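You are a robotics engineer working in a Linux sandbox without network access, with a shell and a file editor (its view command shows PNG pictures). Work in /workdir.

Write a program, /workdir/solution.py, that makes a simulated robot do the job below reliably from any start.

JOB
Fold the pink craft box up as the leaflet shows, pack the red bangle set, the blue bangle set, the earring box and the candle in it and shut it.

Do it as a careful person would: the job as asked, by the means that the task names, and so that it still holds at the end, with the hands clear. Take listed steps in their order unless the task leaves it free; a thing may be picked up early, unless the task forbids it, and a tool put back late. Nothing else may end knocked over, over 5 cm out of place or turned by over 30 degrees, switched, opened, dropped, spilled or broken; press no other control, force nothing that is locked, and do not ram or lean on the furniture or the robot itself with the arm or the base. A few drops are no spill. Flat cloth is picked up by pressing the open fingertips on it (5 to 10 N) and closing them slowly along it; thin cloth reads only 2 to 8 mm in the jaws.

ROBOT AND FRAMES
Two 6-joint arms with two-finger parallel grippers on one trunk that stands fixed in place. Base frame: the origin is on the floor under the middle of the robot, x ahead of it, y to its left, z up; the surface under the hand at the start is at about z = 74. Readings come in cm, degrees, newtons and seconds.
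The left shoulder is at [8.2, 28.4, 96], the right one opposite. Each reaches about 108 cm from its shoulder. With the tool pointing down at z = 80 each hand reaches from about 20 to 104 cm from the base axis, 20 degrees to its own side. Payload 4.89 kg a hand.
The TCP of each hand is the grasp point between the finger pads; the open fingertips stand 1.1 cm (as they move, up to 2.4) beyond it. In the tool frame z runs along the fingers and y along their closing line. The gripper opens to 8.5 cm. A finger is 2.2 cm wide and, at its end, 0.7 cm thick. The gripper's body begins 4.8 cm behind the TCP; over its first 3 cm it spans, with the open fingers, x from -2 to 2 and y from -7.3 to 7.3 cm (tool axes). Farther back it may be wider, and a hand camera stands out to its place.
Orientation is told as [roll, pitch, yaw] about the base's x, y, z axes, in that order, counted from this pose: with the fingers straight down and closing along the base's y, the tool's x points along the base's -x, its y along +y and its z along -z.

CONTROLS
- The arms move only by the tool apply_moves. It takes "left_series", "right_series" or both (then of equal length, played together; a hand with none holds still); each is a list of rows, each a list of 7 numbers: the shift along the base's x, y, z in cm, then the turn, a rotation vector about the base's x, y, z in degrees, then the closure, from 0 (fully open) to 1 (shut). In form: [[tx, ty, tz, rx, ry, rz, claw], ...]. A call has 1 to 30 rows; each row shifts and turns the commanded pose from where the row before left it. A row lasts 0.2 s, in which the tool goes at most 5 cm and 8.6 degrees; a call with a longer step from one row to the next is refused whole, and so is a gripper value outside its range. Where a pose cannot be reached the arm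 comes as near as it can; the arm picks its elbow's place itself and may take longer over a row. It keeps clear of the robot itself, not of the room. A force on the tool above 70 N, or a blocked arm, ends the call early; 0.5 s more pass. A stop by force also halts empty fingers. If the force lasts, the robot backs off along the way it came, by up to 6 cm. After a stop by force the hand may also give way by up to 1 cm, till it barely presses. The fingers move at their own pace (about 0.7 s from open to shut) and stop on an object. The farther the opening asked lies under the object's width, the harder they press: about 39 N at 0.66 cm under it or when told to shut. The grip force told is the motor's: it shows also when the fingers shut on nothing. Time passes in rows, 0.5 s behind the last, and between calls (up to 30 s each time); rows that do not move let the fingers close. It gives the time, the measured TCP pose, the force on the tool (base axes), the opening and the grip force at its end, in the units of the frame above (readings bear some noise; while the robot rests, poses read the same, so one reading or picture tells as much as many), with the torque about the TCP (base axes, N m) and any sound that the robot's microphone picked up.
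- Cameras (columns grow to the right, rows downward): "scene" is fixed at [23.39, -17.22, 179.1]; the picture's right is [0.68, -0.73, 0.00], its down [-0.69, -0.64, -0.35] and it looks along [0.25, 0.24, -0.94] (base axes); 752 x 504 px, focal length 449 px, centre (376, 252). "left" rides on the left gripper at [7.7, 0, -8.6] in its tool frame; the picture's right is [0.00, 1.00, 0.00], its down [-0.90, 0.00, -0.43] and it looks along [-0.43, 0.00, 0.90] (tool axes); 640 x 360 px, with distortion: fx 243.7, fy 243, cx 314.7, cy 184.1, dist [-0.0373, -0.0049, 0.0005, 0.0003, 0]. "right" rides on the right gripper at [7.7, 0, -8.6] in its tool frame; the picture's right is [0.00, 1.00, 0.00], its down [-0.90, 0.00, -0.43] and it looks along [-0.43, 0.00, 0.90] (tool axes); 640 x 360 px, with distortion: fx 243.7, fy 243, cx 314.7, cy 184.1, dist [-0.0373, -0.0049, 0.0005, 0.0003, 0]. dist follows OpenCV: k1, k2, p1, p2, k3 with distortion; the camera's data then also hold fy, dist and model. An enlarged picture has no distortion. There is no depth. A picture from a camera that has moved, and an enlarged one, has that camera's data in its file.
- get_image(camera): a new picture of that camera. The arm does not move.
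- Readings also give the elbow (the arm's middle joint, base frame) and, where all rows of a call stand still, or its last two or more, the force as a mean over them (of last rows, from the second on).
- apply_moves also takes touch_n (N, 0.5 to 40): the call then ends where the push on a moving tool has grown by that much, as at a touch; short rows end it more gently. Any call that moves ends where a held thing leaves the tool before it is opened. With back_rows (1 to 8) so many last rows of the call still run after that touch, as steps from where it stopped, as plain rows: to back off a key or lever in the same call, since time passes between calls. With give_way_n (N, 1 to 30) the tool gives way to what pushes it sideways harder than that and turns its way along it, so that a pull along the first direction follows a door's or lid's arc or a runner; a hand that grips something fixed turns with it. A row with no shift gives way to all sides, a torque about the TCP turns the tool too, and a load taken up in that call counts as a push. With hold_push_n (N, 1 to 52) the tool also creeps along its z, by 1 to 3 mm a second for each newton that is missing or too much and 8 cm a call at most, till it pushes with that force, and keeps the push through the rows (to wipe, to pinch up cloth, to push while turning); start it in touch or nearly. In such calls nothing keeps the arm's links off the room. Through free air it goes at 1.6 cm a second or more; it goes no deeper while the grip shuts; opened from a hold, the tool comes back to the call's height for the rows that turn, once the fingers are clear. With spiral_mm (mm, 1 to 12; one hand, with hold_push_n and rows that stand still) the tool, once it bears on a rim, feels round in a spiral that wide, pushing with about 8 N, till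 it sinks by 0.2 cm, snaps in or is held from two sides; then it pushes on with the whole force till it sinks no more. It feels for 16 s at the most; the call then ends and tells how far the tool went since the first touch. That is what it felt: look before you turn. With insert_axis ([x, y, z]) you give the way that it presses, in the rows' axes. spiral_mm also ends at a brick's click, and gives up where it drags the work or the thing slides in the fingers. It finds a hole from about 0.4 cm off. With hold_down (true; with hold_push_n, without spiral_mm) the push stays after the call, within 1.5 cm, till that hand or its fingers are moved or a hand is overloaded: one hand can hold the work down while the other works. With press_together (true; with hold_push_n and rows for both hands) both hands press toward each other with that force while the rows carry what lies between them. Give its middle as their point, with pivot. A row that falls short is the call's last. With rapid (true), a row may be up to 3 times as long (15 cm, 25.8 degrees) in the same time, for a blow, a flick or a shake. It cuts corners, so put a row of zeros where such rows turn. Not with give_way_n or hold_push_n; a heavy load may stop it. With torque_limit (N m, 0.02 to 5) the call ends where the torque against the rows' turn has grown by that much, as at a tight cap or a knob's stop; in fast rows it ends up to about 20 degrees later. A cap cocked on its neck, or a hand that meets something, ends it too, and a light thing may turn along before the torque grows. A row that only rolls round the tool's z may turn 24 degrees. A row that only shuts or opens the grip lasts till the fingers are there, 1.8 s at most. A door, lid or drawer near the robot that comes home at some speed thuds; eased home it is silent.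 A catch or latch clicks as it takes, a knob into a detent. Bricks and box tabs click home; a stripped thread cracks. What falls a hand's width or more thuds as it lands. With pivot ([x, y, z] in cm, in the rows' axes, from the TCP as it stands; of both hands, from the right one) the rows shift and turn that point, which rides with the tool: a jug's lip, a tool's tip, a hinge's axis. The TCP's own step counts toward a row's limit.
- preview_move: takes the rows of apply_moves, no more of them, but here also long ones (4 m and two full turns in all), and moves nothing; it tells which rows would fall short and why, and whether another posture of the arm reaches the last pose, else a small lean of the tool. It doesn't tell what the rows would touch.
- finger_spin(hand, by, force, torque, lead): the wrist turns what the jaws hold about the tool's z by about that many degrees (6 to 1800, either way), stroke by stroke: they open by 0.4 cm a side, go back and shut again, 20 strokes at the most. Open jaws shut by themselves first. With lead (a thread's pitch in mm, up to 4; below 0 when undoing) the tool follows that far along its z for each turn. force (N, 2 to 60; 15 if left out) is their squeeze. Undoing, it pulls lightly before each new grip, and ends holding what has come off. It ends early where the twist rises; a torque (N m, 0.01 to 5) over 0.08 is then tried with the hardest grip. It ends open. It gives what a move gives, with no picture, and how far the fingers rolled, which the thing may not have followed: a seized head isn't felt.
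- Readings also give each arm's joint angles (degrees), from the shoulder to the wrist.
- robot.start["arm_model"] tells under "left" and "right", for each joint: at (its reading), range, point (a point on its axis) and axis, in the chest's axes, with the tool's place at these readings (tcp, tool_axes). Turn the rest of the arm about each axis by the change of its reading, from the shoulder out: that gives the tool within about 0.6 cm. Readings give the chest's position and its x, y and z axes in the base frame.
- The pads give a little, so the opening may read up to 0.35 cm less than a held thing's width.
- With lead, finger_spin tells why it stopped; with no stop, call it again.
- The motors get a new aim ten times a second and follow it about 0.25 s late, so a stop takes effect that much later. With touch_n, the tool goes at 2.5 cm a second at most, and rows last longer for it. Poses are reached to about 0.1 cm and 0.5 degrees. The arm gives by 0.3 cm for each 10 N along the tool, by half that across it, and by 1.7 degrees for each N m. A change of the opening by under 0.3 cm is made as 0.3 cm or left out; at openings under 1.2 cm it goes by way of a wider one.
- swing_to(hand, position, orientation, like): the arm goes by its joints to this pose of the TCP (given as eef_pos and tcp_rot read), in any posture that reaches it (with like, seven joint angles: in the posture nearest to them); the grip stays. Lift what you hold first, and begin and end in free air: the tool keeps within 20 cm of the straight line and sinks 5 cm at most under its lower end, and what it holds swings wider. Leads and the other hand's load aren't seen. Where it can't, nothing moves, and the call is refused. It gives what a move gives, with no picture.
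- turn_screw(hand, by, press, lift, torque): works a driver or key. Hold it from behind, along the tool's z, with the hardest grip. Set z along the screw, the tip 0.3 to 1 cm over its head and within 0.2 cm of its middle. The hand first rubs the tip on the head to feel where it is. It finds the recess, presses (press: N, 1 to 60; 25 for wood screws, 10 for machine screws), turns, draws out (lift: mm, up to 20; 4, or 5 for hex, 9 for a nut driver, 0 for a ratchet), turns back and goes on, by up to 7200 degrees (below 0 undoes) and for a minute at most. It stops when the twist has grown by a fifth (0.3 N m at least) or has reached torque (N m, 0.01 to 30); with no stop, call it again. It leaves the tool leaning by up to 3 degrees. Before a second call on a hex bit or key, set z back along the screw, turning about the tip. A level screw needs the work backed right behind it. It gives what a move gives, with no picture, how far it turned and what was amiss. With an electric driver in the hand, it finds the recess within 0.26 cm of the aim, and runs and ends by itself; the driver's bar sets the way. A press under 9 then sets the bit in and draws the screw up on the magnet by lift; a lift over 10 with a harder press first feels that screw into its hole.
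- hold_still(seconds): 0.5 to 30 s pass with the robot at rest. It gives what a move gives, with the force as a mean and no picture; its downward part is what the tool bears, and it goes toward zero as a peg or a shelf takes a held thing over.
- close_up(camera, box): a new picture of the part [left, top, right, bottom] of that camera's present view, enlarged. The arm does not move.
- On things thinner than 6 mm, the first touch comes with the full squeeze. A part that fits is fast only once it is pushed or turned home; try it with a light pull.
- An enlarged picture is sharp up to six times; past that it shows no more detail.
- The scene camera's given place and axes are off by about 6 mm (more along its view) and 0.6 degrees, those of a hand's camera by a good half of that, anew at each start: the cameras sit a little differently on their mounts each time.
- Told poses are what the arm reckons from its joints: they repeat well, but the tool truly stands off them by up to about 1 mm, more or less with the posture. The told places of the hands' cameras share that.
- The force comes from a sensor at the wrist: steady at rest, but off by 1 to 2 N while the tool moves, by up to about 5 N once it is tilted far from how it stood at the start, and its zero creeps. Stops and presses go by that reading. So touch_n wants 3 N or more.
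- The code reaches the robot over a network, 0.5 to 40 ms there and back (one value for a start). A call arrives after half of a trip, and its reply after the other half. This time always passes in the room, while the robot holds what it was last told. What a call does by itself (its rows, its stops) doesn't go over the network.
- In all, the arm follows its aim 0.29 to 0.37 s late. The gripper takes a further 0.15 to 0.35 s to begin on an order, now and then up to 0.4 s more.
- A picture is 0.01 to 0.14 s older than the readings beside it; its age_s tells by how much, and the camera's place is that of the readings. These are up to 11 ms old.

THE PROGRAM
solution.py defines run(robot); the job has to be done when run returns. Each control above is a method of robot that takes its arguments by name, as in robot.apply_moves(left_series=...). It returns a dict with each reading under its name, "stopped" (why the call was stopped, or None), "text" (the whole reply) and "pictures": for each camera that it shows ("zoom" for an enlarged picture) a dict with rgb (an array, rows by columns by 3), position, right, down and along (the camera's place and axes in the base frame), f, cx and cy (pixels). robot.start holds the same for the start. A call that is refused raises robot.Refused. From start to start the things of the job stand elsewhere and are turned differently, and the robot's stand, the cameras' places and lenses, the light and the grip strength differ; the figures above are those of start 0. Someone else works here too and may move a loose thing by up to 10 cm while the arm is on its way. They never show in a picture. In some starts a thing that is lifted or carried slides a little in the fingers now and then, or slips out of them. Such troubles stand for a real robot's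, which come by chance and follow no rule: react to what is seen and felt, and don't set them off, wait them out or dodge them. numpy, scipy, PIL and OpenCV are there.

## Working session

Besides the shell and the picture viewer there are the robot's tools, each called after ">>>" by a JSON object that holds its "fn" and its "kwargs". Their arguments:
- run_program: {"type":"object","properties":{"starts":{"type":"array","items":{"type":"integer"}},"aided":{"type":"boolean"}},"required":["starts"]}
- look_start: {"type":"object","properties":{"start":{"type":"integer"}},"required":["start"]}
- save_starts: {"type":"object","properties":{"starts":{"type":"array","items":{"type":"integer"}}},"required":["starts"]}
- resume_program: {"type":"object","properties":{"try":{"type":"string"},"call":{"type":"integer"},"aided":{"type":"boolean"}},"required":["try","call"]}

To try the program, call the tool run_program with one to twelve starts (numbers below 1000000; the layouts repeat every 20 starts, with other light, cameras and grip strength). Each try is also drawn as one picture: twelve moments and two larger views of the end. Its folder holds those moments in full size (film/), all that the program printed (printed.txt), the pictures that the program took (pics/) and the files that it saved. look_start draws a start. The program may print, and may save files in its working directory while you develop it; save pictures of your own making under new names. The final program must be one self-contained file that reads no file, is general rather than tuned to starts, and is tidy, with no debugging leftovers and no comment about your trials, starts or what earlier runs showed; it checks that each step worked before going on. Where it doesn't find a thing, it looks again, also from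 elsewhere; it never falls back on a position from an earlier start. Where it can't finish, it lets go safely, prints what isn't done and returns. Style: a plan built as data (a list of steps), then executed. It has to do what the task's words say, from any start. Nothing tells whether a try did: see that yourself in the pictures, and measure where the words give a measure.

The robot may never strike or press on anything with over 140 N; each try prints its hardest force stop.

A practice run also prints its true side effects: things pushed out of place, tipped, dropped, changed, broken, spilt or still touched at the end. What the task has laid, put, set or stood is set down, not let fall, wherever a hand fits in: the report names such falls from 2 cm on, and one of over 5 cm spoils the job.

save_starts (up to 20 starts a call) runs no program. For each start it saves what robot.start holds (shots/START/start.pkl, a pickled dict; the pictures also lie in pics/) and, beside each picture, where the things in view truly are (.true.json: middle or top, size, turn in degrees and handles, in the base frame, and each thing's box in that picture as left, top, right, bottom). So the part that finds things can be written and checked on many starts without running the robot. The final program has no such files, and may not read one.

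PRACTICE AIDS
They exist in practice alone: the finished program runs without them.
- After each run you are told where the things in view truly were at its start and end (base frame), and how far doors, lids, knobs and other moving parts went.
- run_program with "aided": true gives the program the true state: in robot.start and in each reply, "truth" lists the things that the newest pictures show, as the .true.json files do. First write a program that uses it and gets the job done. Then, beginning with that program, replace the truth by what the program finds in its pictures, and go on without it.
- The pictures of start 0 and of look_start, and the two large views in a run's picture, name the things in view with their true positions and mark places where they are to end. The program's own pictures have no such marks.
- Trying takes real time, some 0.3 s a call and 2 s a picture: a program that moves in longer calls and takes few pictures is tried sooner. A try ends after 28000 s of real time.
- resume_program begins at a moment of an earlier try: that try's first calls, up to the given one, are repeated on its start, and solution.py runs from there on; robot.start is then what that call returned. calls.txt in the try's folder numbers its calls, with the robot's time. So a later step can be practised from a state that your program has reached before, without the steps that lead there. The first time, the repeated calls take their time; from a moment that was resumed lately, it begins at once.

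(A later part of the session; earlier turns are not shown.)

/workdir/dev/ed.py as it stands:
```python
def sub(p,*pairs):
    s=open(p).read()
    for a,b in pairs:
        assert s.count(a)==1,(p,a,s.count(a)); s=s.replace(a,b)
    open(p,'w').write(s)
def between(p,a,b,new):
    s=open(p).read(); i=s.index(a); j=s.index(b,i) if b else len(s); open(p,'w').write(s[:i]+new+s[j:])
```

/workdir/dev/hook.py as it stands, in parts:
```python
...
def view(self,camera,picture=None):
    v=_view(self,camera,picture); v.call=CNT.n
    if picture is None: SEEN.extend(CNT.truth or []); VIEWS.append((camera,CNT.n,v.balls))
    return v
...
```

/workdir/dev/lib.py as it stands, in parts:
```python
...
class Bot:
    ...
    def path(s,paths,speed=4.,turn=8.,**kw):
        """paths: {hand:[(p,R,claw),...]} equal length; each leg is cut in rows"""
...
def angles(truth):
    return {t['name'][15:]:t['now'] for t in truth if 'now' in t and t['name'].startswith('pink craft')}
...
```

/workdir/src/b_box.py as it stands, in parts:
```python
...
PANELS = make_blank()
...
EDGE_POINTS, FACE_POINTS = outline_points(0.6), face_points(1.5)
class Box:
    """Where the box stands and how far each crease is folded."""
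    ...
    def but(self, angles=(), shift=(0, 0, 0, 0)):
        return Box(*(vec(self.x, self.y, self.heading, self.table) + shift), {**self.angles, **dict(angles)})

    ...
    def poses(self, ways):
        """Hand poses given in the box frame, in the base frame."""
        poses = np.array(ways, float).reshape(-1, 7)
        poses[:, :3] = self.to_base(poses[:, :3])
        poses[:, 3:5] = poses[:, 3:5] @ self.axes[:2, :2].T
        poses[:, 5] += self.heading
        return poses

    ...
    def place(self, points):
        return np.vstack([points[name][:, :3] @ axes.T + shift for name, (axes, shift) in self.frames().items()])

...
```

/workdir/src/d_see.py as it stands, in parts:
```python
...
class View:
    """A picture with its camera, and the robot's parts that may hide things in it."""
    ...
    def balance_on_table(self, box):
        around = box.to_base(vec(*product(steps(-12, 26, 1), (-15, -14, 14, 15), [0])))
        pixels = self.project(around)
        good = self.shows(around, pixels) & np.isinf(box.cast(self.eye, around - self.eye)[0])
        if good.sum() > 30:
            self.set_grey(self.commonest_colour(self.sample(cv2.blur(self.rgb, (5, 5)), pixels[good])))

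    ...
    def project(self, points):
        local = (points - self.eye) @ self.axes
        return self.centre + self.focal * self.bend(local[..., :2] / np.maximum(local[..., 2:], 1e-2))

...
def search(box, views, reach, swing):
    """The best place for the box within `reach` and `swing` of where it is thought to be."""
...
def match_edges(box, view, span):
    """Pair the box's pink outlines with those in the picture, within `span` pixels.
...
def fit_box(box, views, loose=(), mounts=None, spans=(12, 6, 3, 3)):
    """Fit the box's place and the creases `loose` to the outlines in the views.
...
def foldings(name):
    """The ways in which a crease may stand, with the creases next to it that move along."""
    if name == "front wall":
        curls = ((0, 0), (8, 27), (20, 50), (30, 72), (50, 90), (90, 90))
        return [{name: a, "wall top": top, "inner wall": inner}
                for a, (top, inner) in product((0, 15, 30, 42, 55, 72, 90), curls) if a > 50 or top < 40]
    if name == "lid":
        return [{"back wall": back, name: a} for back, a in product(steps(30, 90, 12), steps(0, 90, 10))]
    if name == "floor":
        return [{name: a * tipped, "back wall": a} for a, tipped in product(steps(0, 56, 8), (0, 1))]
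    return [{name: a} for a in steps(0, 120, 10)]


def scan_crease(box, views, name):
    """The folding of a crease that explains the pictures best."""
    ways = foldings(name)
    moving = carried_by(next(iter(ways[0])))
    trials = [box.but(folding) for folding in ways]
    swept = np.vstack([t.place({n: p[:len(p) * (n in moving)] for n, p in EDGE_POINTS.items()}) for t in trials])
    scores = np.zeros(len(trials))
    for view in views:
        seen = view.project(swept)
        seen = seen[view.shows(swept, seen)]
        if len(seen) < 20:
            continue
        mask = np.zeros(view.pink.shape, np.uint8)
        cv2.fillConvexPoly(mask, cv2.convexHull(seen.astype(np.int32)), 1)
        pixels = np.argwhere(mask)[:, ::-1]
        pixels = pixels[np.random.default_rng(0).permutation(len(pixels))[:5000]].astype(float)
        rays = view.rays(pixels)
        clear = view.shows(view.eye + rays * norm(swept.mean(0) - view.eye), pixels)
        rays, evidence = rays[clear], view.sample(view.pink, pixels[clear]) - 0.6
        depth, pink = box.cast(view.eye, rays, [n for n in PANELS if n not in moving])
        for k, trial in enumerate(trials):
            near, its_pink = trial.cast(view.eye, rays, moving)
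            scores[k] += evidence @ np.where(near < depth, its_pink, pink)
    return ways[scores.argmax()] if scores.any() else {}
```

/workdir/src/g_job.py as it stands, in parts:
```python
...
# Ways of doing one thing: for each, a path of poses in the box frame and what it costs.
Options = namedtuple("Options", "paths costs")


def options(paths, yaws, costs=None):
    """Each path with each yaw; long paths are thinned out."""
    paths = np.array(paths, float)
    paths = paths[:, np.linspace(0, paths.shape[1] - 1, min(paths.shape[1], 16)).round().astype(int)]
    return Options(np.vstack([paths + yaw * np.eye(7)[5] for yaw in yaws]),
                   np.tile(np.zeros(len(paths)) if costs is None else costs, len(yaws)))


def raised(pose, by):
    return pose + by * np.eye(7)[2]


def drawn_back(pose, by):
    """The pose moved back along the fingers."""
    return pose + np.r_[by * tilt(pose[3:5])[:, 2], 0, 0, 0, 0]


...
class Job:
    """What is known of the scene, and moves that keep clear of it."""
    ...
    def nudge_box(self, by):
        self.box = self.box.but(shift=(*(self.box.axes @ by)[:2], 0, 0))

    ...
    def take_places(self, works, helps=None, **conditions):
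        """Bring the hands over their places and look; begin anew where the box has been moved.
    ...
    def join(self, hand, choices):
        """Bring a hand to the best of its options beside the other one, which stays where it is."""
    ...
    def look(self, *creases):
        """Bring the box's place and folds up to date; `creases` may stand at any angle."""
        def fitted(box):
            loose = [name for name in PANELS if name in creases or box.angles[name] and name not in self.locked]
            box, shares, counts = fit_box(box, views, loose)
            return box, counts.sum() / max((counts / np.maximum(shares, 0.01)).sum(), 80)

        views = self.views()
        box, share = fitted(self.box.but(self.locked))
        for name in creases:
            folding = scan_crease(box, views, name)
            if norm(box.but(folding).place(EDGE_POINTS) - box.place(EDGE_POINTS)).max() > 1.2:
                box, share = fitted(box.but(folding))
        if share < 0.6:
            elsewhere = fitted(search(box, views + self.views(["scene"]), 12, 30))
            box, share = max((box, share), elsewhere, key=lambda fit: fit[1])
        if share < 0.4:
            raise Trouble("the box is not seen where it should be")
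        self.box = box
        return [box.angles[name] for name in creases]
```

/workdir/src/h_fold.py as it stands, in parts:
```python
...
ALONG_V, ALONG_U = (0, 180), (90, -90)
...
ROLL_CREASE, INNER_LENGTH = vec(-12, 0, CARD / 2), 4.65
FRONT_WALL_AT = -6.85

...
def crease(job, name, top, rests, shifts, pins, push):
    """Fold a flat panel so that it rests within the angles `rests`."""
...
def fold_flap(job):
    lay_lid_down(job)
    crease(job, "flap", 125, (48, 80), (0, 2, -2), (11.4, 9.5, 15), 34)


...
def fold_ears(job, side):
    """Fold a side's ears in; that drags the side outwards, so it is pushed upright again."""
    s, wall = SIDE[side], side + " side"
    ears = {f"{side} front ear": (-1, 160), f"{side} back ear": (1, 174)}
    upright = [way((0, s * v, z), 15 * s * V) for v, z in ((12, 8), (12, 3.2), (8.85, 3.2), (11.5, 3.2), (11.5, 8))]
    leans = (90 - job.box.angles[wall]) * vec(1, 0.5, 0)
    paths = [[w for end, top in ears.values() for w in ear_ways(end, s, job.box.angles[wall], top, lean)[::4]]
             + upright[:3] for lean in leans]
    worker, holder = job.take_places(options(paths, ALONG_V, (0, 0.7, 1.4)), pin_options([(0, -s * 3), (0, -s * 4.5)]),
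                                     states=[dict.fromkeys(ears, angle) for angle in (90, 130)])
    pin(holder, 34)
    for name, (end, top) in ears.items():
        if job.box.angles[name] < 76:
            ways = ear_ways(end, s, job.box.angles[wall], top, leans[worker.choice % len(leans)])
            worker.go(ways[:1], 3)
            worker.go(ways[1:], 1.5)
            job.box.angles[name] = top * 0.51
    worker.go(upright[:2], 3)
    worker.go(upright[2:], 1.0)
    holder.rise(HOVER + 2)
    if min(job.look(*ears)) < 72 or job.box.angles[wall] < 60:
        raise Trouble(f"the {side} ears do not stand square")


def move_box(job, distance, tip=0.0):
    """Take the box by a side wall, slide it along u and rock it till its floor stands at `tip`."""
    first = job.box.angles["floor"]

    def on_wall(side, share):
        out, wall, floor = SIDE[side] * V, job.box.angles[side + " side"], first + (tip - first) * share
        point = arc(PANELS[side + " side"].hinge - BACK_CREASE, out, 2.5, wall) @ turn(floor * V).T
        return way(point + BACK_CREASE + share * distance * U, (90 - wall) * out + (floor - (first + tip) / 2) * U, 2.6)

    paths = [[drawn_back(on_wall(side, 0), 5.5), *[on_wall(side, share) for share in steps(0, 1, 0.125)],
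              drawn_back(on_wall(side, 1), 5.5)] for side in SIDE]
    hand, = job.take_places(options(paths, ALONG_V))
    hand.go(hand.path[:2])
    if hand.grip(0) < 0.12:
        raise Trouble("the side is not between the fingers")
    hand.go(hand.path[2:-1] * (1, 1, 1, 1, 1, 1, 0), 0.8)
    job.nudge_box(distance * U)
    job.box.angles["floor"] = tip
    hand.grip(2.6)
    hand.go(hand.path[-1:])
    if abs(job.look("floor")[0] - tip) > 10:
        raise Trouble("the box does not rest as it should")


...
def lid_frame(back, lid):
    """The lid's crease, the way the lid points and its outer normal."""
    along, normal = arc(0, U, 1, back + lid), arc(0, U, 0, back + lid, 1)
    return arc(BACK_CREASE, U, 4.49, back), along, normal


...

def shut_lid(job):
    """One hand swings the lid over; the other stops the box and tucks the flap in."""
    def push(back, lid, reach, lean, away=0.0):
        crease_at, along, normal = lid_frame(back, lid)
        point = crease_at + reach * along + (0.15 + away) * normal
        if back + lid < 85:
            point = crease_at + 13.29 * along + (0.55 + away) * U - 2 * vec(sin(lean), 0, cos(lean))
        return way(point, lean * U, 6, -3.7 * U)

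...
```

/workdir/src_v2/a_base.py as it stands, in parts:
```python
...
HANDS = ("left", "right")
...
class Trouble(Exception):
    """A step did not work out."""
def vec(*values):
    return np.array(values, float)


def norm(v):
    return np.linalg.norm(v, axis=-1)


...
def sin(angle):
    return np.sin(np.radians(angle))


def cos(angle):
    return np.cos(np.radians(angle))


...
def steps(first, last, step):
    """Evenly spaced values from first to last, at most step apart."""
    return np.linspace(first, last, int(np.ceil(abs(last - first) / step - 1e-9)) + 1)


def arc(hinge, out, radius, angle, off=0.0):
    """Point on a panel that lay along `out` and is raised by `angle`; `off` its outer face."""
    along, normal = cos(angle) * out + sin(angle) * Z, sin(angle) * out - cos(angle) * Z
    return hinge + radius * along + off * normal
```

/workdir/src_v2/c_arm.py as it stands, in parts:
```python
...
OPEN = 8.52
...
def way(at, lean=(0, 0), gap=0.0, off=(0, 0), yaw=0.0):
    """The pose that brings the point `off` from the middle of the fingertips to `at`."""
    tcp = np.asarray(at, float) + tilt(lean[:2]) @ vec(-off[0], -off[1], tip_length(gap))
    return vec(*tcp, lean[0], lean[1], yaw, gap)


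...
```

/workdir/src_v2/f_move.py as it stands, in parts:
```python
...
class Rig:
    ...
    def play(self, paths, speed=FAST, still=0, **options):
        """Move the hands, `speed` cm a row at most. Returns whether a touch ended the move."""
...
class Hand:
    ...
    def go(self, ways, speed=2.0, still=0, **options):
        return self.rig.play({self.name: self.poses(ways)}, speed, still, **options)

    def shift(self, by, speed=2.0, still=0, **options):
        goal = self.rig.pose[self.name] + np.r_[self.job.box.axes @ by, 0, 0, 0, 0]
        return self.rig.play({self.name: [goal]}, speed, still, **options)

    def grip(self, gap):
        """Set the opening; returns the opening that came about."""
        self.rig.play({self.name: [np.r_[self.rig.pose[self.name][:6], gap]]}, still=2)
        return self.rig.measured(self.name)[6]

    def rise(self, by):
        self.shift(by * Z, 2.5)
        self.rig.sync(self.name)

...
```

>>> {"fn": "resume_program", "kwargs": {"try": "040_start6", "call": 59, "aided": true}}

```text
start 6: the program ran to its end; ended at 493 s after 235 calls; force stops 0; side effects: none; picture: runs/043_start6/film.png
truly, at the start (base frame, cm): pink craft box middle [42.7, 1.1, 74.1], turned -58.0 degrees; bangle set middle [30.5, 17.1, 74.9], turned 176.0 degrees; pink craft box inside top [42.8, 1.2, 74.3], turned -58.0 degrees; bangle set middle [54.0, -20.2, 74.9], turned -69.0 degrees; earring box middle [32.8, 27.9, 74.9], turned -161.0 degrees; candle middle [39.4, -20.7, 74.9], turned -65.0 degrees; pearl coil middle [55.6, -33.4, 74.5], turned 170.0 degrees; pearl coil middle [49.0, -33.4, 74.5], turned 40.0 degrees; pink craft box right side middle [48.2, -7.8, 74.1], turned to 0.0 degrees (shut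 90.0, open 0.0); pink craft box right front ear middle [39.9, -12.8, 74.1], turned to -0.0 degrees (shut 90.0, open 0.0); pearl coil middle [42.4, -33.4, 74.5], turned 110.0 degrees; pink craft box right back ear middle [56.1, -2.8, 74.1], turned to 0.0 degrees (shut 90.0, open 0.0); pearl coil middle [55.6, -40.0, 74.5], turned -80.0 degrees; pink craft box lid flap middle [65.5, 15.2, 74.1], turned to 0.0 degrees (shut 90.0, open 0.0); pearl coil middle [49.0, -40.0, 74.5], turned -150.0 degrees; pink craft box left lid wing middle [53.6, 18.9, 74.1], turned to 0.0 degrees (shut 90.0, open 0.0)
truly, at the end (base frame, cm): pink craft box middle [41.2, -0.4, 78.4], turned -58.0 degrees; bangle set middle [30.5, 17.1, 74.9], turned 176.0 degrees; pink craft box inside top [41.4, -0.3, 78.4], turned -58.0 degrees; bangle set middle [54.0, -20.2, 74.9], turned -69.0 degrees; earring box middle [32.8, 27.9, 74.9], turned -161.0 degrees; candle middle [39.4, -20.7, 74.9], turned -65.0 degrees; pink craft box lid flap middle [61.9, 12.5, 75.8], turned to 64.8 degrees (shut 90.0, open 0.0); pink craft box wall top middle [38.8, -1.9, 86.1], turned to 91.8 degrees (shut 90.0, open 0.0); pink craft box left back ear middle [44.0, 7.9, 76.1], turned to 90.0 degrees (shut 90.0, open 0.0); pink craft box right back ear middle [49.9, -1.5, 76.1], turned to 90.0 degrees (shut 90.0, open 0.0); pink craft box back wall middle [48.0, 3.8, 74.1], turned to 36.5 degrees (shut 90.0, open 0.0); pink craft box left side middle [38.1, 7.2, 80.2], turned to 90.8 degrees (shut 90.0, open 0.0); pink craft box right side middle [46.6, -6.6, 80.2], turned to 91.0 degrees (shut 90.0, open 0.0); pink craft box inner wall middle [37.9, -2.4, 84.1], turned to 87.3 degrees (shut 90.0, open 0.0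); pink craft box front wall middle [37.5, -2.7, 84.5], turned to 89.4 degrees (shut 90.0, open 0.0); pink craft box lid middle [55.6, 8.6, 74.2], turned to -0.0 degrees (shut 90.0, open 0.0)
truly, parts that move: pink craft box right side turns from 90 (shut) to 0 (open) degrees: 0 at the start, 0 to 137.7 on the way, 91 at the end; pink craft box right front ear turns from 90 (shut) to 0 (open) degrees: -0 at the start, -6.3 to 126.4 on the way, 89.6 at the end; pink craft box right back ear turns from 90 (shut) to 0 (open) degrees: 0 at the start, -6.2 to 172 on the way, 90 at the end; pink craft box lid flap turns from 90 (shut) to 0 (open) degrees: 0 at the start, 0 to 123.9 on the way, 64.8 at the end; pink craft box left lid wing turns from 90 (shut) to 0 (open) degrees: 0 at the start, 0 to 172 on the way, 97.9 at the end; pink craft box left back ear turns from 90 (shut) to 0 (open) degrees: 0 at the start, -11.1 to 172 on the way, 90 at the end; pink craft box left side turns from 90 (shut) to 0 (open) degrees: 0 at the start, 0 to 140 on the way, 90.8 at the end; pink craft box back wall turns from 90 (shut) to 0 (open) degrees: -0 at the start, -0.6 to 36.8 on the way, 36.5 at the end
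fold the right wing: the right wing rests at 71 degrees
fold the left wing: the left wing rests at 71 degrees
set the box on its floor: there is no room for the hands
set the box on its floor: there is no room for the hands
Not done: set the box on its floor
```

```bash
cd /workdir; grep -v "  mv " runs/043_start6/log.txt | cut -c1-260
```

```text
[60 104s] STEP 4 fold the left ears in real 115
[60 104s]  plan l [-10.82  11.77   8.83   0.    17.94   0.     0.  ] r [ -0.    -3.81   8.78  -0.   -20.    90.     0.  ] 1.7s
[65 109s]  look [] [42.76  0.98 31.73] err [ 0.16 -0.   -0.05] ls=72/73 rs=72/72
[79 142s]  look ['lfe', 'lbe'] [42.85  1.02 31.85] err [ 0.17 -0.01  0.07] ls=62/63 lfe=84/83 lbe=92/93 rs=72/72
[79 142s] STEP 5 fold the right ears in real 185
[79 142s]  plan r [-10.82 -11.77   8.83   0.   -17.91   0.     0.  ] l [ 0.    3.81  8.78  0.   20.    0.    0.  ] 1.4s
[84 150s]  look [] [42.96  0.97 31.74] err [0.11 0.09 0.19] ls=59/63 lfe=83/83 lbe=92/93 rs=75/72
[98 182s]  look ['rfe', 'rbe'] [42.98  1.03 31.8 ] err [ 0.09 -0.04 -0.04] ls=61/63 lfe=83/83 lbe=94/93 rs=67/66 rfe=83/83 rbe=91/93
[98 182s] STEP 6 raise the front wall real 243
[98 182s]  plan r [-14.6    0.     8.58  -4.5    0.    90.     6.  ] l [  5.95   0.     8.75  38.     0.   180.     0.  ] 3.4s
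[103 196s]  look [] [43.01  0.99 31.88] err [ 0.09  0.   -0.12] ls=60/63 lfe=84/83 lbe=93/93 rs=66/66 rfe=84/83 rbe=91/93
[119 228s]  look ['fw'] [43.23  1.05 31.7 ] err [0.09 0.   0.23] fw=44/43 wt=7/6 iw=25/28 ls=62/63 lfe=83/83 lbe=92/93 rs=67/66 rfe=83/83 rbe=92/92
[119 228s] STEP 7 roll the inner wall over and lock its tabs real 310
[119 228s]  plan r [-16.64  -3.28  12.16 -15.   -10.    90.     5.2 ] l [  7.05   0.    10.54   8.     0.   180.     8.52] 0.2s
[124 233s]  look [] [43.22  1.03 31.77] err [0.1  0.01 0.06] fw=42/43 wt=8/6 iw=26/28 ls=62/63 lfe=83 lbe=93/93 rs=66/66 rfe=82/83 rbe=92/92
[132 250s] STOP stopped in row 10 (right hand): the held thing left the tool; the commanded pose is now the measured one
[134 253s] STOP stopped in row 4 (right hand): the held thing left the tool; the commanded pose is now the measured one
[142 268s] TEXT heard: click, click
[150 276s]  look ['fw'] [43.17  1.06 31.59] err [ 0.11 -0.06  0.12] fw=90/89 wt=90/93 iw=90/86 ls=89/91 lfe=90/90 lbe=91/90 rs=91/91 rfe=90/90 rbe=88/88
[150 276s] STEP 8 make room at the back real 396
[150 276s]  plan r [ 0.   -7.99 10.49  0.    0.91  0.    2.6 ] 0.0s
[154 280s]  look [] [43.13  1.09 31.88] err [ 0.13 -0.1  -0.07] fw=90/89 wt=90/93 iw=90/86 ls=90/91 lfe=90/90 lbe=90/90 rs=90/91 rfe=90 rbe=88/88
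[162 289s]  look ['floor'] [39.65 -1.15 32.05] err [ 0.1  -0.12 -0.19] fw=90/89 wt=90/93 iw=90/86 ls=90/91 lfe=90/90 lbe=90/90 rs=90/91 rfe=90 rbe=88/88
[162 289s] STEP 9 fold the back wall real 418
[162 289s]  plan r [-5.48  0.    9.49 -5.03  0.   90.    6.  ] l [ 22.18   0.     8.8   30.     0.   -90.     0.  ] 0.8s
[167 296s]  look [] [39.66 -1.28 32.14] err [ 0.18 -0.   -0.2 ] fw=90/89 wt=90/93 iw=90/86 ls=90/91 lfe=90/90 lbe=90 rs=90/91 rfe=90 rbe=89
[177 317s]  look ['floor'] [39.62 -1.31 32.03] err [ 0.55  0.03 -0.15] floor=38 fw=90/89 wt=90/92 iw=90/87 bw=38 ls=90/91 lfe=90/90 lbe=90 rs=90/91 rfe=90 rbe=90
[177 317s] STEP 10 fold the right wing real 455
[177 317s]  plan r [19.5  -9.4   8.58  0.   -4.5   0.    6.  ] l [ 19.5    3.81   8.78   0.    20.   -90.     0.  ] 2.1s
[182 326s]  look [] [39.73 -1.21 32.08] err [ 0.35 -0.   -0.18] floor=37 fw=90 wt=90/92 iw=90 bw=37/37 ls=90/91 lfe=90 lbe=91/90 rs=90/91 rfe=90 rbe=91/90
[197 356s]  look ['rw'] [39.77 -1.22 32.11] err [ 0.37  0.01 -0.29] floor=37 fw=90 wt=90/92 iw=90 bw=36/37 ls=90/91 lfe=90 lbe=91/90 rs=90/91 rfe=90 rbe=91/90 rw=71/94
[197 356s] TROUBLE the right wing rests at 71 degrees
[202 359s]  look ['floor', 'rw'] [39.74 -1.2  31.99] err [ 0.39 -0.03 -0.17] floor=37 fw=90 wt=90/92 iw=90 bw=36/37 ls=90/91 lfe=90 lbe=90/90 rs=90/91 rfe=90 rbe=91/90 rw=95/94
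[204 359s]  gift red bangle set 0 [4.8  8.61] 0.03 err [ 8.75 -8.45] z 74.9 tilt 0  [203, 204]
[204 359s]  gift red bangle set 0.3 None 0.01  [203, 204]
[204 359s]  gift blue bangle set 0 [  1.21 -24.84] 0.76 err [-0.07 -1.42] z 74.9 tilt 0  [203, 204]
[204 359s]  gift earring box 0 [ 9.32 28.49] 0.93 err [-0.24  0.01] z 74.9 tilt 0 1.3 [203, 204]
[204 359s]  gift candle 0 None 0.01  [203, 204]
[204 359s]  gift candle 0.3 None 0.01  [203, 204]
[204 359s] STEP 10 fold the right wing real 532
[204 359s]  plan r [19.5  -9.4   8.58  0.   -4.5   0.    6.  ] l [ 19.5    3.81   8.78   0.    20.   -90.     0.  ] 2.5s
[209 365s]  look [] [39.74 -1.19 32.04] err [ 0.39 -0.03 -0.22] floor=37 fw=90 wt=90/92 iw=90 bw=37/37 ls=90/91 lfe=90 lbe=91/90 rs=90/91 rfe=90 rbe=91/90 rw=95/94
[219 384s]  look ['rw'] [39.74 -1.18 32.02] err [ 0.38 -0.04 -0.2 ] floor=37 fw=90 wt=90/92 iw=90 bw=37/37 ls=90/91 lfe=90 lbe=91/90 rs=90/91 rfe=90 rbe=91/90 rw=98/98
[219 384s] STEP 11 fold the left wing real 583
[219 384s]  plan l [19.5   9.4   8.58  0.    4.5   0.    6.  ] r [ 19.5   -3.81   8.78  -0.   -20.    90.     0.  ] 2.5s
[224 394s]  look [] [39.68 -1.2  31.75] err [ 0.45 -0.05  0.07] floor=37 fw=90 wt=90/92 iw=90 bw=37/37 ls=90/91 lfe=90 lbe=91/90 rs=90/91 rfe=90 rbe=91/90 rw=97/98
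[239 424s]  look ['lw'] [39.75 -1.21 31.83] err [ 0.42 -0.04  0.07] floor=38 fw=90 wt=90/92 iw=90 bw=38/37 ls=90/91 lfe=90 lbe=92/90 lw=71/95 rs=90/91 rfe=90 rbe=91/90 rw=97/98
[239 424s] TROUBLE the left wing rests at 71 degrees
[244 426s]  look ['floor', 'lw'] [39.77 -1.2  31.82] err [ 0.39 -0.04  0.08] floor=36 fw=90 wt=90/92 iw=90 bw=36/37 ls=90/91 lfe=90 lbe=90/90 lw=94/95 rs=90/91 rfe=90 rbe=90/90 rw=97/98
[246 426s]  gift red bangle set 0 None 0.01  [245, 246]
[246 426s]  gift red bangle set 0.3 [ 1.19 19.87] 0.58 err [-0.19 -0.78] z 74.9 tilt 0  [245, 246]
[246 426s]  gift blue bangle set 0 None 0.01  [245, 246]
[246 426s]  gift blue bangle set 0.3 None 0.01  [245, 246]
[246 426s]  gift earring box 0 None 0.01  [245, 246]
[246 426s]  gift earring box 0.3 None 0.01  [245, 246]
[246 426s]  gift candle 0 None 0.01  [245, 246]
[246 426s]  gift candle 0.3 None 0.01  [245, 246]
[246 426s] STEP 11 fold the left wing real 666
[246 426s]  plan l [19.5   9.4   8.58  0.    4.5   0.    6.  ] r [ 19.5   -3.81   8.78  -0.   -20.    90.     0.  ] 1.9s
[251 433s]  look [] [39.77 -1.23 31.85] err [ 0.4  -0.02  0.05] floor=37 fw=90 wt=90/92 iw=90 bw=37/37 ls=90/91 lfe=90 lbe=91/90 lw=94/95 rs=90/91 rfe=90 rbe=91/90 rw=97/98
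[261 451s]  look ['lw'] [39.8  -1.22 31.85] err [ 0.45 -0.04  0.01] floor=38 fw=90 wt=90/92 iw=90 bw=38/37 ls=90/91 lfe=90 lbe=92/90 lw=97/98 rs=90/91 rfe=90 rbe=91/90 rw=97/98
[261 451s] STEP 12 fold the flap real 699
[261 451s]  plan l [ 26.7    0.     8.58   4.5    0.   -90.     6.  ] r [ 12.37   0.     8.8  -30.     0.    90.     0.  ] 2.0s
[266 459s]  look [] [39.85 -1.2  31.97] err [ 0.4  -0.03 -0.11] floor=35 fw=90 wt=90/92 iw=90 bw=35/37 ls=90/91 lfe=90 lbe=90/90 lw=98/98 rs=90/91 rfe=90 rbe=91/90 rw=97/98
[280 485s]  look ['flap'] [39.79 -1.27 32.08] err [ 0.51 -0.04 -0.07] floor=36 fw=90 wt=90/92 iw=90 bw=36/36 flap=62/65 ls=90/91 lfe=90 lbe=90/90 lw=98/98 rs=90/91 rfe=90 rbe=90/90 rw=98/98
[280 485s] STEP 13 set the box on its floor real 739
[280 485s] TROUBLE there is no room for the hands
[285 488s]  look ['floor'] [39.8  -1.29 32.09] err [ 0.51 -0.02 -0.07] floor=36 fw=90 wt=90/92 iw=90 bw=36/36 flap=62/65 ls=90/91 lfe=90 lbe=90/90 lw=98/98 rs=90/91 rfe=90 rbe=90/90 rw=97/98
[287 488s]  gift red bangle set 0 None 0.01  [286, 287]
[287 488s]  gift red bangle set 0.3 None 0.01  [286, 287]
[287 488s]  gift blue bangle set 0 [  1.52 -23.98] 0.72 err [-0.18 -0.59] z 74.9 tilt 0  [286, 287]
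[287 488s]  gift earring box 0 None 0.01  [286, 287]
[287 488s]  gift earring box 0.3 None 0.01  [286, 287]
[287 488s]  gift candle 0 None 0.01  [286, 287]
[287 488s]  gift candle 0.3 None 0.01  [286, 287]
[287 488s] STEP 13 set the box on its floor real 747
[287 488s] TROUBLE there is no room for the hands
[292 492s]  look ['floor'] [39.8  -1.32 32.18] err [ 0.62  0.01 -0.14] floor=36 fw=90/89 wt=90/92 iw=90/87 bw=36/36 flap=62/65 ls=90/91 lfe=90 lbe=90/90 lw=98 rs=90/91 rfe=90 rbe=90/90 rw=98
[294 492s]  gift red bangle set 0 None 0.01  [293, 294]
[294 492s]  gift red bangle set 0.3 None 0.01  [293, 294]
[294 492s]  gift blue bangle set 0 [  1.51 -23.91] 0.72 err [-0.19 -0.55] z 74.9 tilt 0  [293, 294]
[294 492s]  gift earring box 0 None 0.01  [293, 294]
[294 492s]  gift earring box 0.3 None 0.01  [293, 294]
[294 492s]  gift candle 0 None 0.01  [293, 294]
[294 492s]  gift candle 0.3 None 0.01  [293, 294]
[294 492s] END real 755
```

```bash
cd /workdir; cat dev/t_see.py; cat runs/043_start6/calls.txt | sed -n 190,200p | cut -c1-150; ls runs/043_start6/pics | grep -v json | tr '\n' ' ' | cut -c1-1500
```

```text
import pickle,sys,time,json,glob
exec(''.join(open(f'src/{f}.py').read() for f in('a_base','b_box','c_arm','d_see')))
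np.set_printoptions(precision=2,suppress=True,linewidth=200)
def overlay(box,view,sc=1):
    im=np.clip(view.colour[...,::-1],0,255).astype(np.uint8).copy(); im=cv2.resize(im,None,fx=sc,fy=sc,interpolation=cv2.INTER_CUBIC)
    idx,n,f,tot=match_edges(box,view,3); P=view.project(box.place(EDGE_POINTS)[idx]); e=((P-f)*n).sum(1)
    for p,r in zip(P,e): cv2.circle(im,tuple(((p+.5)*sc-.5).round().astype(int).tolist()),1,(0,200,0) if abs(r)<.6 else (255,0,0) if r<0 else (0,0,255),-1)
    return im
if __name__=='__main__':
  ims=[]
  for i in range(20):
    s=pickle.load(open(f'shots/{i}/start.pkl','rb'))
    T=json.load(open(f'shots/{i}/pics/000_scene.true.json')); T=T if isinstance(T,list) else T['things']; b=[t for t in T if t['name']=='pink craft box'][0]
    balls=np.vstack([arm_balls(h,vec(*s[h+'_eef_pos'],0,0,0,8.5)[None])[0] for h in HANDS])
    t=time.time()
    vs=[View(c,s['pictures'][c],np.zeros(6),balls) for c in('left','right','scene')]
    box=search(Box(48,0,0,74.),vs,24,60); t1=time.time()
    for v in vs: v.balance_on_table(box)
    m={c:np.zeros(6) for c in('left','right','scene')}
    b2,sh,ag=fit_box(box,vs,mounts=m)
    print(i,vec(box.x,box.y,box.heading)-(*b['centre'][:2],b['yaw']+90),vec(b2.x,b2.y,b2.heading,b2.table)-(*b['centre'][:2],b['yaw']+90,74),sh,ag,round(t1-t,2),round(time.time()-t1,2))
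    if i in(0,1,3,11): ims.append(np.hstack([overlay(b2,vs[0]),overlay(b2,vs[1]),cv2.resize(overlay(b2,vs[2]),(537,360))]))
  cv2.imwrite('/tmp/m.png',np.vstack(ims))
190 343.5 s apply_moves
191 350.2 s apply_moves
192 351.1 s apply_moves
193 354.6 s apply_moves
194 356.1 s apply_moves
195 356.1 s get_image
196 356.1 s get_image
197 356.7 s close_up
198 357.8 s apply_moves
199 358.9 s apply_moves
200 358.9 s get_image
075_zoom.png 077_scene.png 080_left.png 081_right.png 082_zoom.png 098_left.png 099_right.png 100_zoom.png 104_left.png 105_right.png 106_zoom.png 121_left.png 122_right.png 123_zoom.png 127_left.png 128_right.png 129_zoom.png 145_left.png 146_right.png 147_zoom.png 150_left.png 151_right.png 152_zoom.png 179_left.png 180_right.png 181_zoom.png 184_left.png 185_right.png 186_zoom.png 192_left.png 193_right.png 194_zoom.png 198_left.png 199_right.png 200_zoom.png 209_left.png 210_right.png 211_zoom.png 214_left.png 215_right.png 216_zoom.png 231_left.png 232_right.png 233_zoom.png 236_left.png 237_right.png 238_zoom.png 239_left.png 240_right.png 243_left.png 244_right.png 245_zoom.png 254_left.png 255_right.png 256_zoom.png 259_left.png 260_right.png 261_zoom.png 276_left.png 277_right.png 278_zoom.png 281_left.png 282_right.png 283_zoom.png 284_left.png 285_right.png 288_left.png 289_right.png 290_zoom.png 299_left.png 300_right.png 301_zoom.png 304_left.png 305_right.png 306_zoom.png 319_left.png 320_right.png 321_zoom.png 324_left.png 325_right.png 326_zoom.png 327_left.png 328_right.png 331_left.png 332_right.png 333_zoom.png 334_left.png 335_right.png 
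```

```bash
cd /workdir; cat > dev/replay.py <<'EOF'
"""replay the looks of runs offline: replay.py [all] runs..."""
import pickle,sys,time,json,glob,os
exec(''.join(open(f).read() for f in sorted(glob.glob('/workdir/src/*.py'))))
np.set_printoptions(precision=2,suppress=True,linewidth=200)
def short(n): return ''.join(w[0] for w in n.split()) if ' ' in n else n
def picmap(run):
    calls=[int(l.split()[0]) for l in open(run+'/calls.txt') if l.split()[-1] in('get_image','close_up')]
    files=sorted((f for f in glob.glob(run+'/pics/*.png') if not os.path.basename(f).startswith('000')),key=lambda f:int(os.path.basename(f).split('_')[0]))
    return dict(zip(calls[::-1],files[::-1]))
def load(f):
    d=json.load(open(f[:-4]+'.json')); d['rgb']=cv2.imread(f)[...,::-1]; return d
def overlay(box,view,sc=1):
    im=np.clip(view.colour[...,::-1],0,255).astype(np.uint8).copy(); im=cv2.resize(im,None,fx=sc,fy=sc,interpolation=cv2.INTER_CUBIC)
    P=box.place(EDGE_POINTS)
    for p in view.project(P): cv2.circle(im,tuple(((p+.5)*sc-.5).round().astype(int).tolist()),1,(0,255,255),-1)
    idx,n,f,tot=match_edges(box,view,3); P=view.project(P[idx]); e=((P-f)*n).sum(1)
    for p,r in zip(P,e): cv2.circle(im,tuple(((p+.5)*sc-.5).round().astype(int).tolist()),2,(0,200,0) if abs(r)<1.3 else (0,0,255),-1)
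    return im
def jobfor(run,L,pm):
    job=Job.__new__(Job); job.box=Box(**L['before']); cams={}
    for cam,n,balls in L['views']:
        assert cam in pm[n],(cam,n,pm[n]); cams[cam]=View(cam,load(pm[n]),L['mounts'][cam],balls)
    job.locked=L.get('locked') or {n:90. for n in ('front wall','wall top','inner wall','left side','right side','left front ear','right front ear') if job.box.angles['wall top']==90 and 'front wall' not in L['creases']}
    class R: view=staticmethod(lambda c:cams.get(c))
    job.rig=R
    def views(cameras=HANDS):
        vs=[cams[c] for c in cameras if c in cams]
        for v in vs: v.balance_on_table(job.box)
        return vs
    job.views=views; return job,cams
if __name__=='__main__':
  for run in [a for a in sys.argv[1:] if '/' in a]:
    pm=picmap(run)
    for k,L in enumerate(pickle.load(open(run+'/looks.pkl','rb'))):
        if not L['creases'] and 'all' not in sys.argv: continue
        job,cams=jobfor(run,L,pm); t=time.time()
        try: job.look(*L['creases'])
        except Trouble as e: print(run,k,'TROUBLE',e); continue
        b=job.box; A=L['angles']
        bad=[f"{short(n)}={a:.0f}/{A[n]:.0f}" for n,a in b.angles.items() if n in A and abs(a-A[n])>6 and n not in job.locked and n not in('wall top','inner wall')]
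        if bad or 'v' in sys.argv: print(run,k,L['views'][0][1],[short(c) for c in L['creases']],*bad,f'{time.time()-t:.1f}s')
EOF
export OMP_NUM_THREADS=1 OPENBLAS_NUM_THREADS=1; nproc; time python dev/replay.py runs/043_start6 runs/040_start{0,6}
cat > /tmp/t.py <<'EOF'
__name__='x'; exec(open('dev/replay.py').read())
run='runs/043_start6'; pm=picmap(run); L=[l for l in pickle.load(open(run+'/looks.pkl','rb')) if l['views'][0][1]==195][0]
job,cams=jobfor(run,L,pm); b0=job.box; job.look(*L['creases'])
cv2.imwrite('/tmp/m.png',np.vstack([np.hstack([overlay(b,v,1.4) for v in cams.values()]) for b in (job.box.but({'right wing':94}),job.box)]))
EOF
python /tmp/t.py
```

```text
1
runs/043_start6 13 195 ['rw'] rw=71/94 0.6s
runs/043_start6 18 237 ['lw'] lw=71/95 0.4s
runs/040_start0 17 196 ['lw'] lw=70/94 rbe=85/78 0.6s
runs/040_start0 18 201 ['lw'] lw=72/94 0.5s
runs/040_start6 15 176 ['rw'] rw=70/94 0.5s
runs/040_start6 30 342 ['lid', 'flap'] bw=93/49 lid=35/60 flap=52/62 2.7s
runs/040_start6 33 369 ['lid'] bw=40/23 lid=0/31 flap=87/62 1.5s
runs/040_start6 34 374 ['lid', 'flap'] bw=40/23 lid=-0/31 flap=79/62 1.1s
runs/040_start6 36 TROUBLE the box is not seen where it should be
runs/040_start6 38 401 ['lid', 'flap'] flap=75/62 1.3s
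real	0m36.581s
user	0m30.437s
sys	0m6.030s
```

View /tmp/m.png

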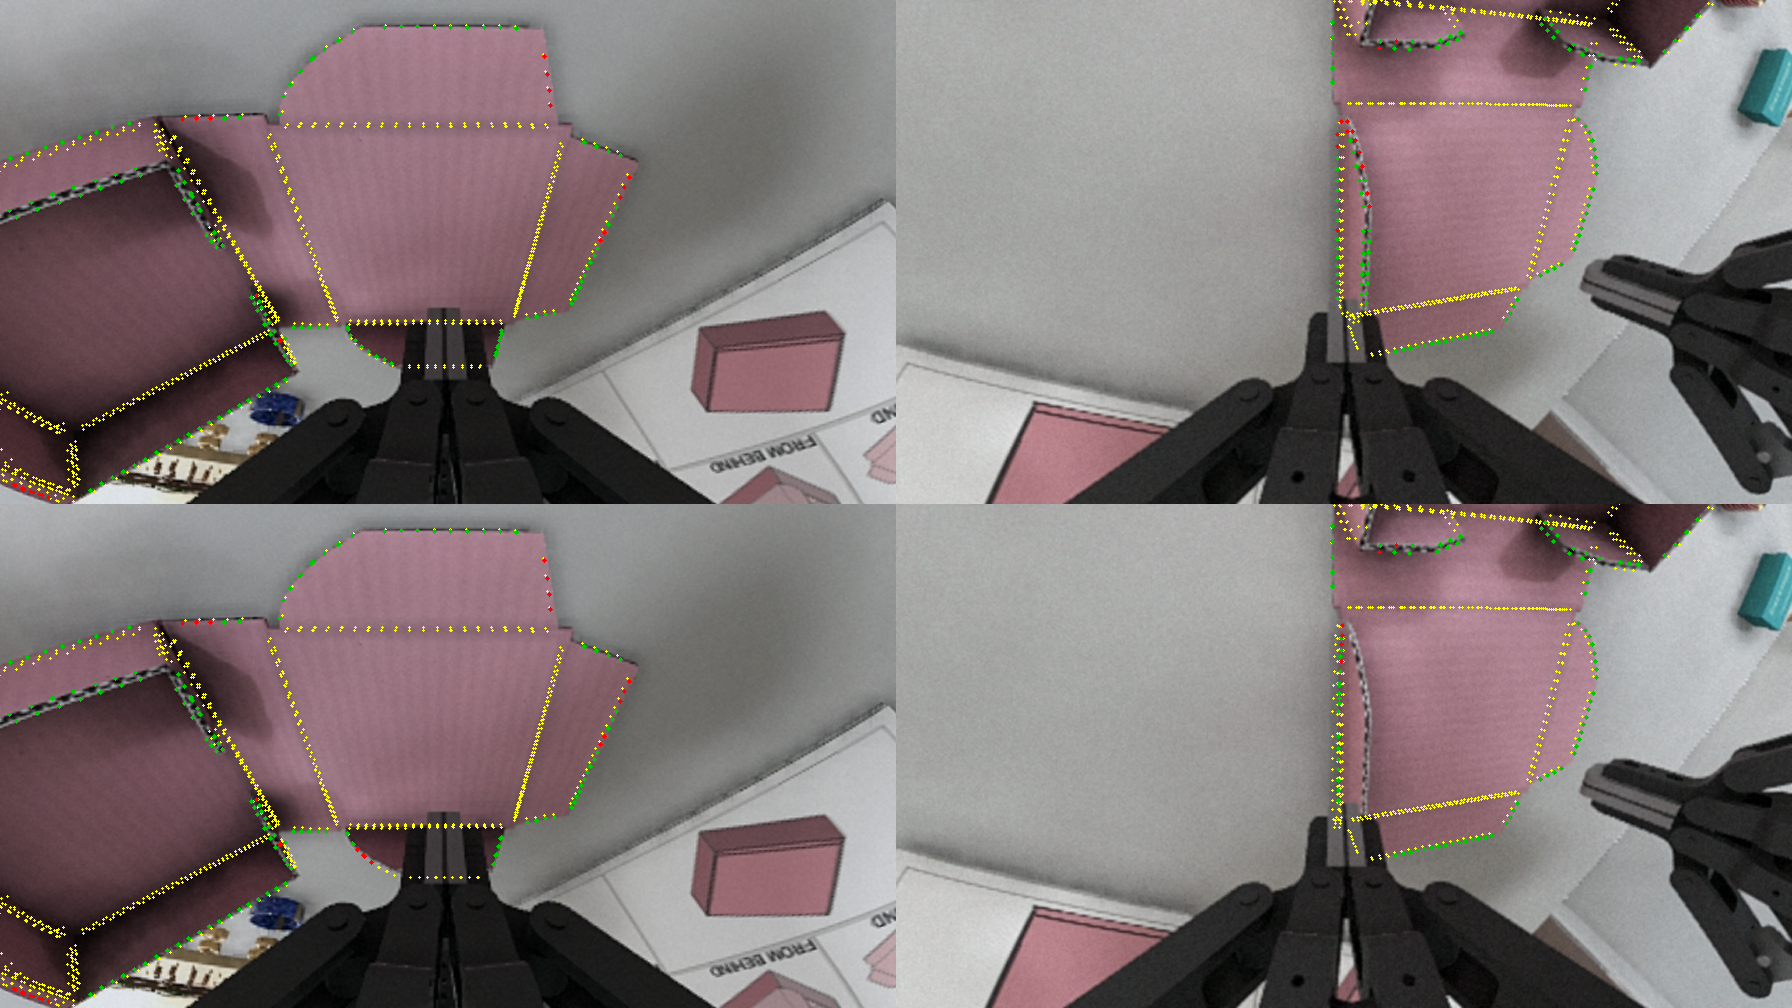

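```bash
cd /workdir; cat > /tmp/e.py <<'EOF'
exec(open('dev/ed.py').read())
sub('src/h_fold.py',('back ear": (1, 174)}','back ear": (1, 168)}'),('crease(job, "flap", 125, (48, 80)','crease(job, "flap", 112, (42, 75)'))
between('src/h_fold.py','    paths = [[drawn_back(on_wall','    job.nudge_box(distance','''    paths = [[drawn_back(on_wall(side, 0), 5.5), on_wall(side, 0), raised(on_wall(side, 1), abs(tip - first) / 7)]
             for side in HANDS]
    hand, = job.take_places(options(paths, ALONG_V))
    side = HANDS[hand.choice % len(HANDS)]
    hand.go(hand.path[:2])
    if hand.grip(0) < 0.12:
        raise Trouble("the side is not between the fingers")
    hand.go([np.r_[on_wall(side, share)[:6], 0] for share in steps(0, 1, 0.125)], 0.8, still=1)
''')
sub('src/h_fold.py',("    hand.go(hand.path[-1:])\n","    hand.go([drawn_back(on_wall(side, 1), 5.5)])\n"))
between('src/g_job.py','        def fitted(box):','        if share < 0.6:','''        def fitted(box):
            loose = [name for name in PANELS if name in creases or box.angles[name] and name not in self.locked]
            box, shares, counts = fit_box(box, views, loose)
            expected = max((counts / np.maximum(shares, 0.01)).sum(), 80)
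            return Fit(3 * counts.sum() - expected, counts.sum() / expected, box)

        views = self.views()
        fit = fitted(self.box.but(self.locked))
        for name in creases:
            refolded = fit.box.but(scan_crease(fit.box, views, name))
            if norm(refolded.place(EDGE_POINTS) - fit.box.place(EDGE_POINTS)).max() > 1.2:
                fit = max(fit, fitted(refolded), key=lambda fit: fit.score)
''')
between('src/g_job.py','        if share < 0.6:','        return [box.angles[name] for name in creases]','''        if fit.share < 0.6:
            fit = max(fit, fitted(search(fit.box, views + self.views(["scene"]), 12, 30)), key=lambda fit: fit.score)
        if fit.share < 0.4:
            raise Trouble("the box is not seen where it should be")
        self.box = fit.box
''')
sub('src/g_job.py',("        return [box.angles[name] for name in creases]","        return [self.box.angles[name] for name in creases]"),
 ('Options = namedtuple("Options", "paths costs")\n','Options = namedtuple("Options", "paths costs")\nFit = namedtuple("Fit", "score share box")\n'))
sub('src/d_see.py',('''    trials = [box.but(folding) for folding in ways]''','''    ways.append({})
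    trials = [box.but(folding) for folding in ways]'''))
between('src/h_fold.py','def shut_lid','','''def pushing_way(back, lid, reach, lean, away=0.0):
    """The back of a finger on the lid, `reach` from its crease; on its far edge while it slopes."""
    crease_at, along, normal = lid_frame(back, lid)
    point = crease_at + reach * along + (0.15 + away) * normal
    if back + lid < 85:
        point = crease_at + LID_LENGTH * along + (0.55 + away) * U - 2.3 * vec(sin(lean), 0, cos(lean))
    return way(point, lean * U, 6, -3.7 * U)


def pushing_ways(*keys):
    return [pushing_way(*key) for a, b in zip(keys, keys[1:]) for key in np.linspace(a, b, 7)[1:]]


def stopping_way(u, z):
    return way((u, 0, z), -20 * U, OPEN, 1.1 * U)


def tucking_way(lid, flap):
    crease_at, along, _ = lid_frame(90, lid)
    return stopping_way(*arc(crease_at + LID_LENGTH * along, U, 2, 90 + lid + flap, 0.15)[::2])


def shut_lid(job):
    """One hand swings the lid over, pushing low down so that the back wall stands before the wings go in.

    The other hand stops the box and tucks the flap in.
    """
    first, upright = (min(job.box.angles["back wall"], 36), 0, 11, 15), (70, 20, 10.5, 15)
    behind = pushing_way(*first, 1.5)
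    raising = [raised(behind, 7), behind] + pushing_ways(first, upright)
    swinging = pushing_ways(upright, (76, 18, 2.2, 28), (88, 40, 2.2, 28), (88, 55, 3.5, 30), (88, 70, 5.5, 33))
    closing = pushing_ways((88, 82.5, 5.5, 22.5), (88, 88, 5.5, 15), (88, 93, 5.5, 12))
    stopping = [stopping_way(-8.5, 9), stopping_way(-8.3, 3.6), stopping_way(-7.45, 3.6)]
    pusher, stopper = job.take_places(options([raising + swinging[::3] + closing[5::6]], ALONG_U),
                                      options([stopping + [tucking_way(70, 102)]], [0]), both_touch=True)
    stopper.go(stopping, 1.5)
    try:
        pusher.go(raising, 1.5)
        if pusher.go(swinging, 0.5, touch_n=32):
            raise Trouble("the wings catch on the box")
        stopper.go([stopping_way(-8.6, 5), stopping_way(-8.3, 8.3)] + [tucking_way(67, a) for a in (65, 80, 90, 102)], 0.6)
        lids = (70, 73, 76, 78.5)
        job.rig.play({stopper.name: stopper.poses([tucking_way(lid, 102) for lid in lids]),
                      pusher.name: pusher.poses([pushing_way(88, lid + 4, 5.5, 101 - lid) for lid in lids])}, 0.4)
        stopper.go([stopping_way(-9, 5.6)] + stopping[1:], 0.6)
        pusher.go(closing, 0.3, still=2)
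        job.box.angles.update({"back wall": 88.0, "lid": 93.0, "flap": 87.0})
    finally:
        pusher.go([pushing_way(88, 70, 5.5, 20), pushing_way(80, 35, 9, 15)] + raising[:0:-2] + raising[:1], 2.5)
    stopper.shift(-1.2 * U)
    stopper.rise(10)
    job.look("lid")
    if job.box.angles["back wall"] + job.box.angles["lid"] < 176:
        raise Trouble("the lid does not stay shut")


''')
sub('src/h_fold.py',('FRONT_WALL_AT = -6.85','FRONT_WALL_AT, LID_LENGTH = -6.85, 13.29'))
EOF
python /tmp/e.py; export OMP_NUM_THREADS=1 OPENBLAS_NUM_THREADS=1; time python dev/replay.py runs/043_start6 runs/040_start{0,2,4,6,10}; awk '/STEP 21/{f=1} f' runs/040_start10/log.txt | cut -c1-250
```

```text
runs/043_start6 14 200 ['floor', 'rw'] rw=73/94 1.0s
runs/040_start0 17 196 ['lw'] rbe=85/78 0.3s
runs/040_start0 18 201 ['lw'] lw=72/94 0.3s
runs/040_start0 24 254 ['bw'] flap=59/51 0.4s
runs/040_start2 31 377 ['lid'] lbe=82/89 3.0s
runs/040_start4 30 348 ['lid'] rbe=82/89 1.6s
runs/040_start6 30 342 ['lid', 'flap'] bw=93/49 lid=35/60 flap=52/62 3.0s
runs/040_start6 33 369 ['lid'] bw=33/23 lid=13/31 flap=87/62 1.3s
runs/040_start6 34 374 ['lid', 'flap'] bw=40/23 lid=-0/31 flap=79/62 0.9s
runs/040_start6 36 TROUBLE the box is not seen where it should be
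runs/040_start6 38 401 ['lid', 'flap'] flap=75/62 1.9s
[345 567s] STEP 21 shut the lid real 959
[345 567s]  plan l [ 27.1    0.    16.53  15.     0.   -90.     6.  ] r [ -9.89   0.     9.61 -20.     0.     0.     8.52] 0.0s
[346 572s]    mv l 14 [27.08  0.04 16.5 ] F [ 0.58 -0.98  0.  ] w 6.04 0.1
[347 573s]    mv r 5 [-9.86 -0.05  9.62] F [0.76 0.56 1.  ] w 8.53 0.0
[350 573s]  look [] [33.84 -5.69 21.3 ] err [ 0.03 -0.07  0.38] fw=90/89 wt=90/90 iw=90/89 bw=32 lid=6/4 flap=51/53 ls=90/89 lfe=90/90 lbe=83 lw=94/95 rs=90/89 rfe=90/90 rbe=85 rw=98
[351 576s]    mv r 6 [-8.86  0.06  3.93] F [ 0.5  -0.09  0.4 ] w 8.53 0.1
[352 582s]    mv l 30 [6.87 0.02 9.66] F [ 1.25 -0.92  1.8 ] w 6.08 0.4
[353 584s]    mv l 7 [ 6.41 -0.    6.36] F [ 0.21 -0.83  2.9 ] w 6.12 0.8
[354 588s]    mv r 16 [-7.04  0.05  8.5 ] F [-2.66  0.61  1.3 ] w 8.53 0.1
[355 591s]    mv l 8 [6.15 0.   6.18] F [ 2.47 -0.54  4.8 ] w 6.16 1.2
[355 591s]    mv r 8 [-7.4   0.03  5.81] F [-1.39 -0.53 -0.1 ] w 8.53 0.0
[356 594s]    mv r 13 [-8.83  0.08  3.86] F [ 0.41 -0.05 -0.1 ] w 8.53 0.0
[357 597s]    mv l 13 [ 5.95 -0.05  5.84] F [ 0.68 -1.02  2.5 ] w 6.12 0.5
[358 600s]    mv l 9 [ 6.37  0.   13.8 ] F [ 0.99 -1.03 -0.1 ] w 6.08 0.1
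[359 600s]    mv r 1 [-9.98  0.03  3.87] F [1.28 0.25 0.1 ] w 8.53 0.1
[360 602s]    mv r 5 [-10.07   0.01  13.84] F [ 0.06 -0.13  0.3 ] w 8.53 0.1
[363 602s]  look ['lid'] [33.81 -5.86 21.28] err [0.   0.03 0.3 ] fw=90/89 wt=90/89 iw=90/90 bw=87/87 lid=94/91 flap=87/88 ls=90 lfe=90/90 lbe=85/89 lw=94 rs=90 rfe=90/90 rbe=84/89 rw=98
[363 602s] STEP 22 take the hands away real 1019
[364 606s]    mv l 10 [21.75 33.26 21.94] F [ 0.78 -0.2  -0.1 ] w 6.04 0.0
[365 609s]    mv r 8 [ -2.19 -28.24  22.03] F [-0.13 -0.06 -0.5 ] w 8.53 0.0
[365 609s] END real 1024
real	0m58.526s
user	0m45.071s
sys	0m13.272s
```

```bash
cd /workdir; cat > /tmp/e.py <<'EOF'
exec(open('dev/ed.py').read())
sub('src/d_see.py',('steps(0, 120, 10)]','steps(0, 120, 4)]'))
sub('src/h_fold.py',('(88, 93, 5.5, 12))','(88, 94, 5.5, 12))'),('''    stopper.go(stopping, 1.5)
    try:''','''    stopper.go(stopping, 1.5)
    job.box.angles["lid"] = 35.0
    try:'''))
EOF
python /tmp/e.py; export OMP_NUM_THREADS=1 OPENBLAS_NUM_THREADS=1; time python dev/replay.py runs/043_start6 runs/040_start{0,2}; python dev/mk.py state='runs/043_start6/state13_280*' verbose=1 tries=2
```

```text
runs/040_start0 17 196 ['lw'] rbe=85/78 0.4s
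runs/040_start0 24 254 ['bw'] flap=59/51 0.7s
runs/040_start2 31 377 ['lid'] lbe=82/89 1.6s
runs/043_start6/state13_280.pkl call 280
real	0m27.555s
user	0m23.719s
sys	0m3.768s
```

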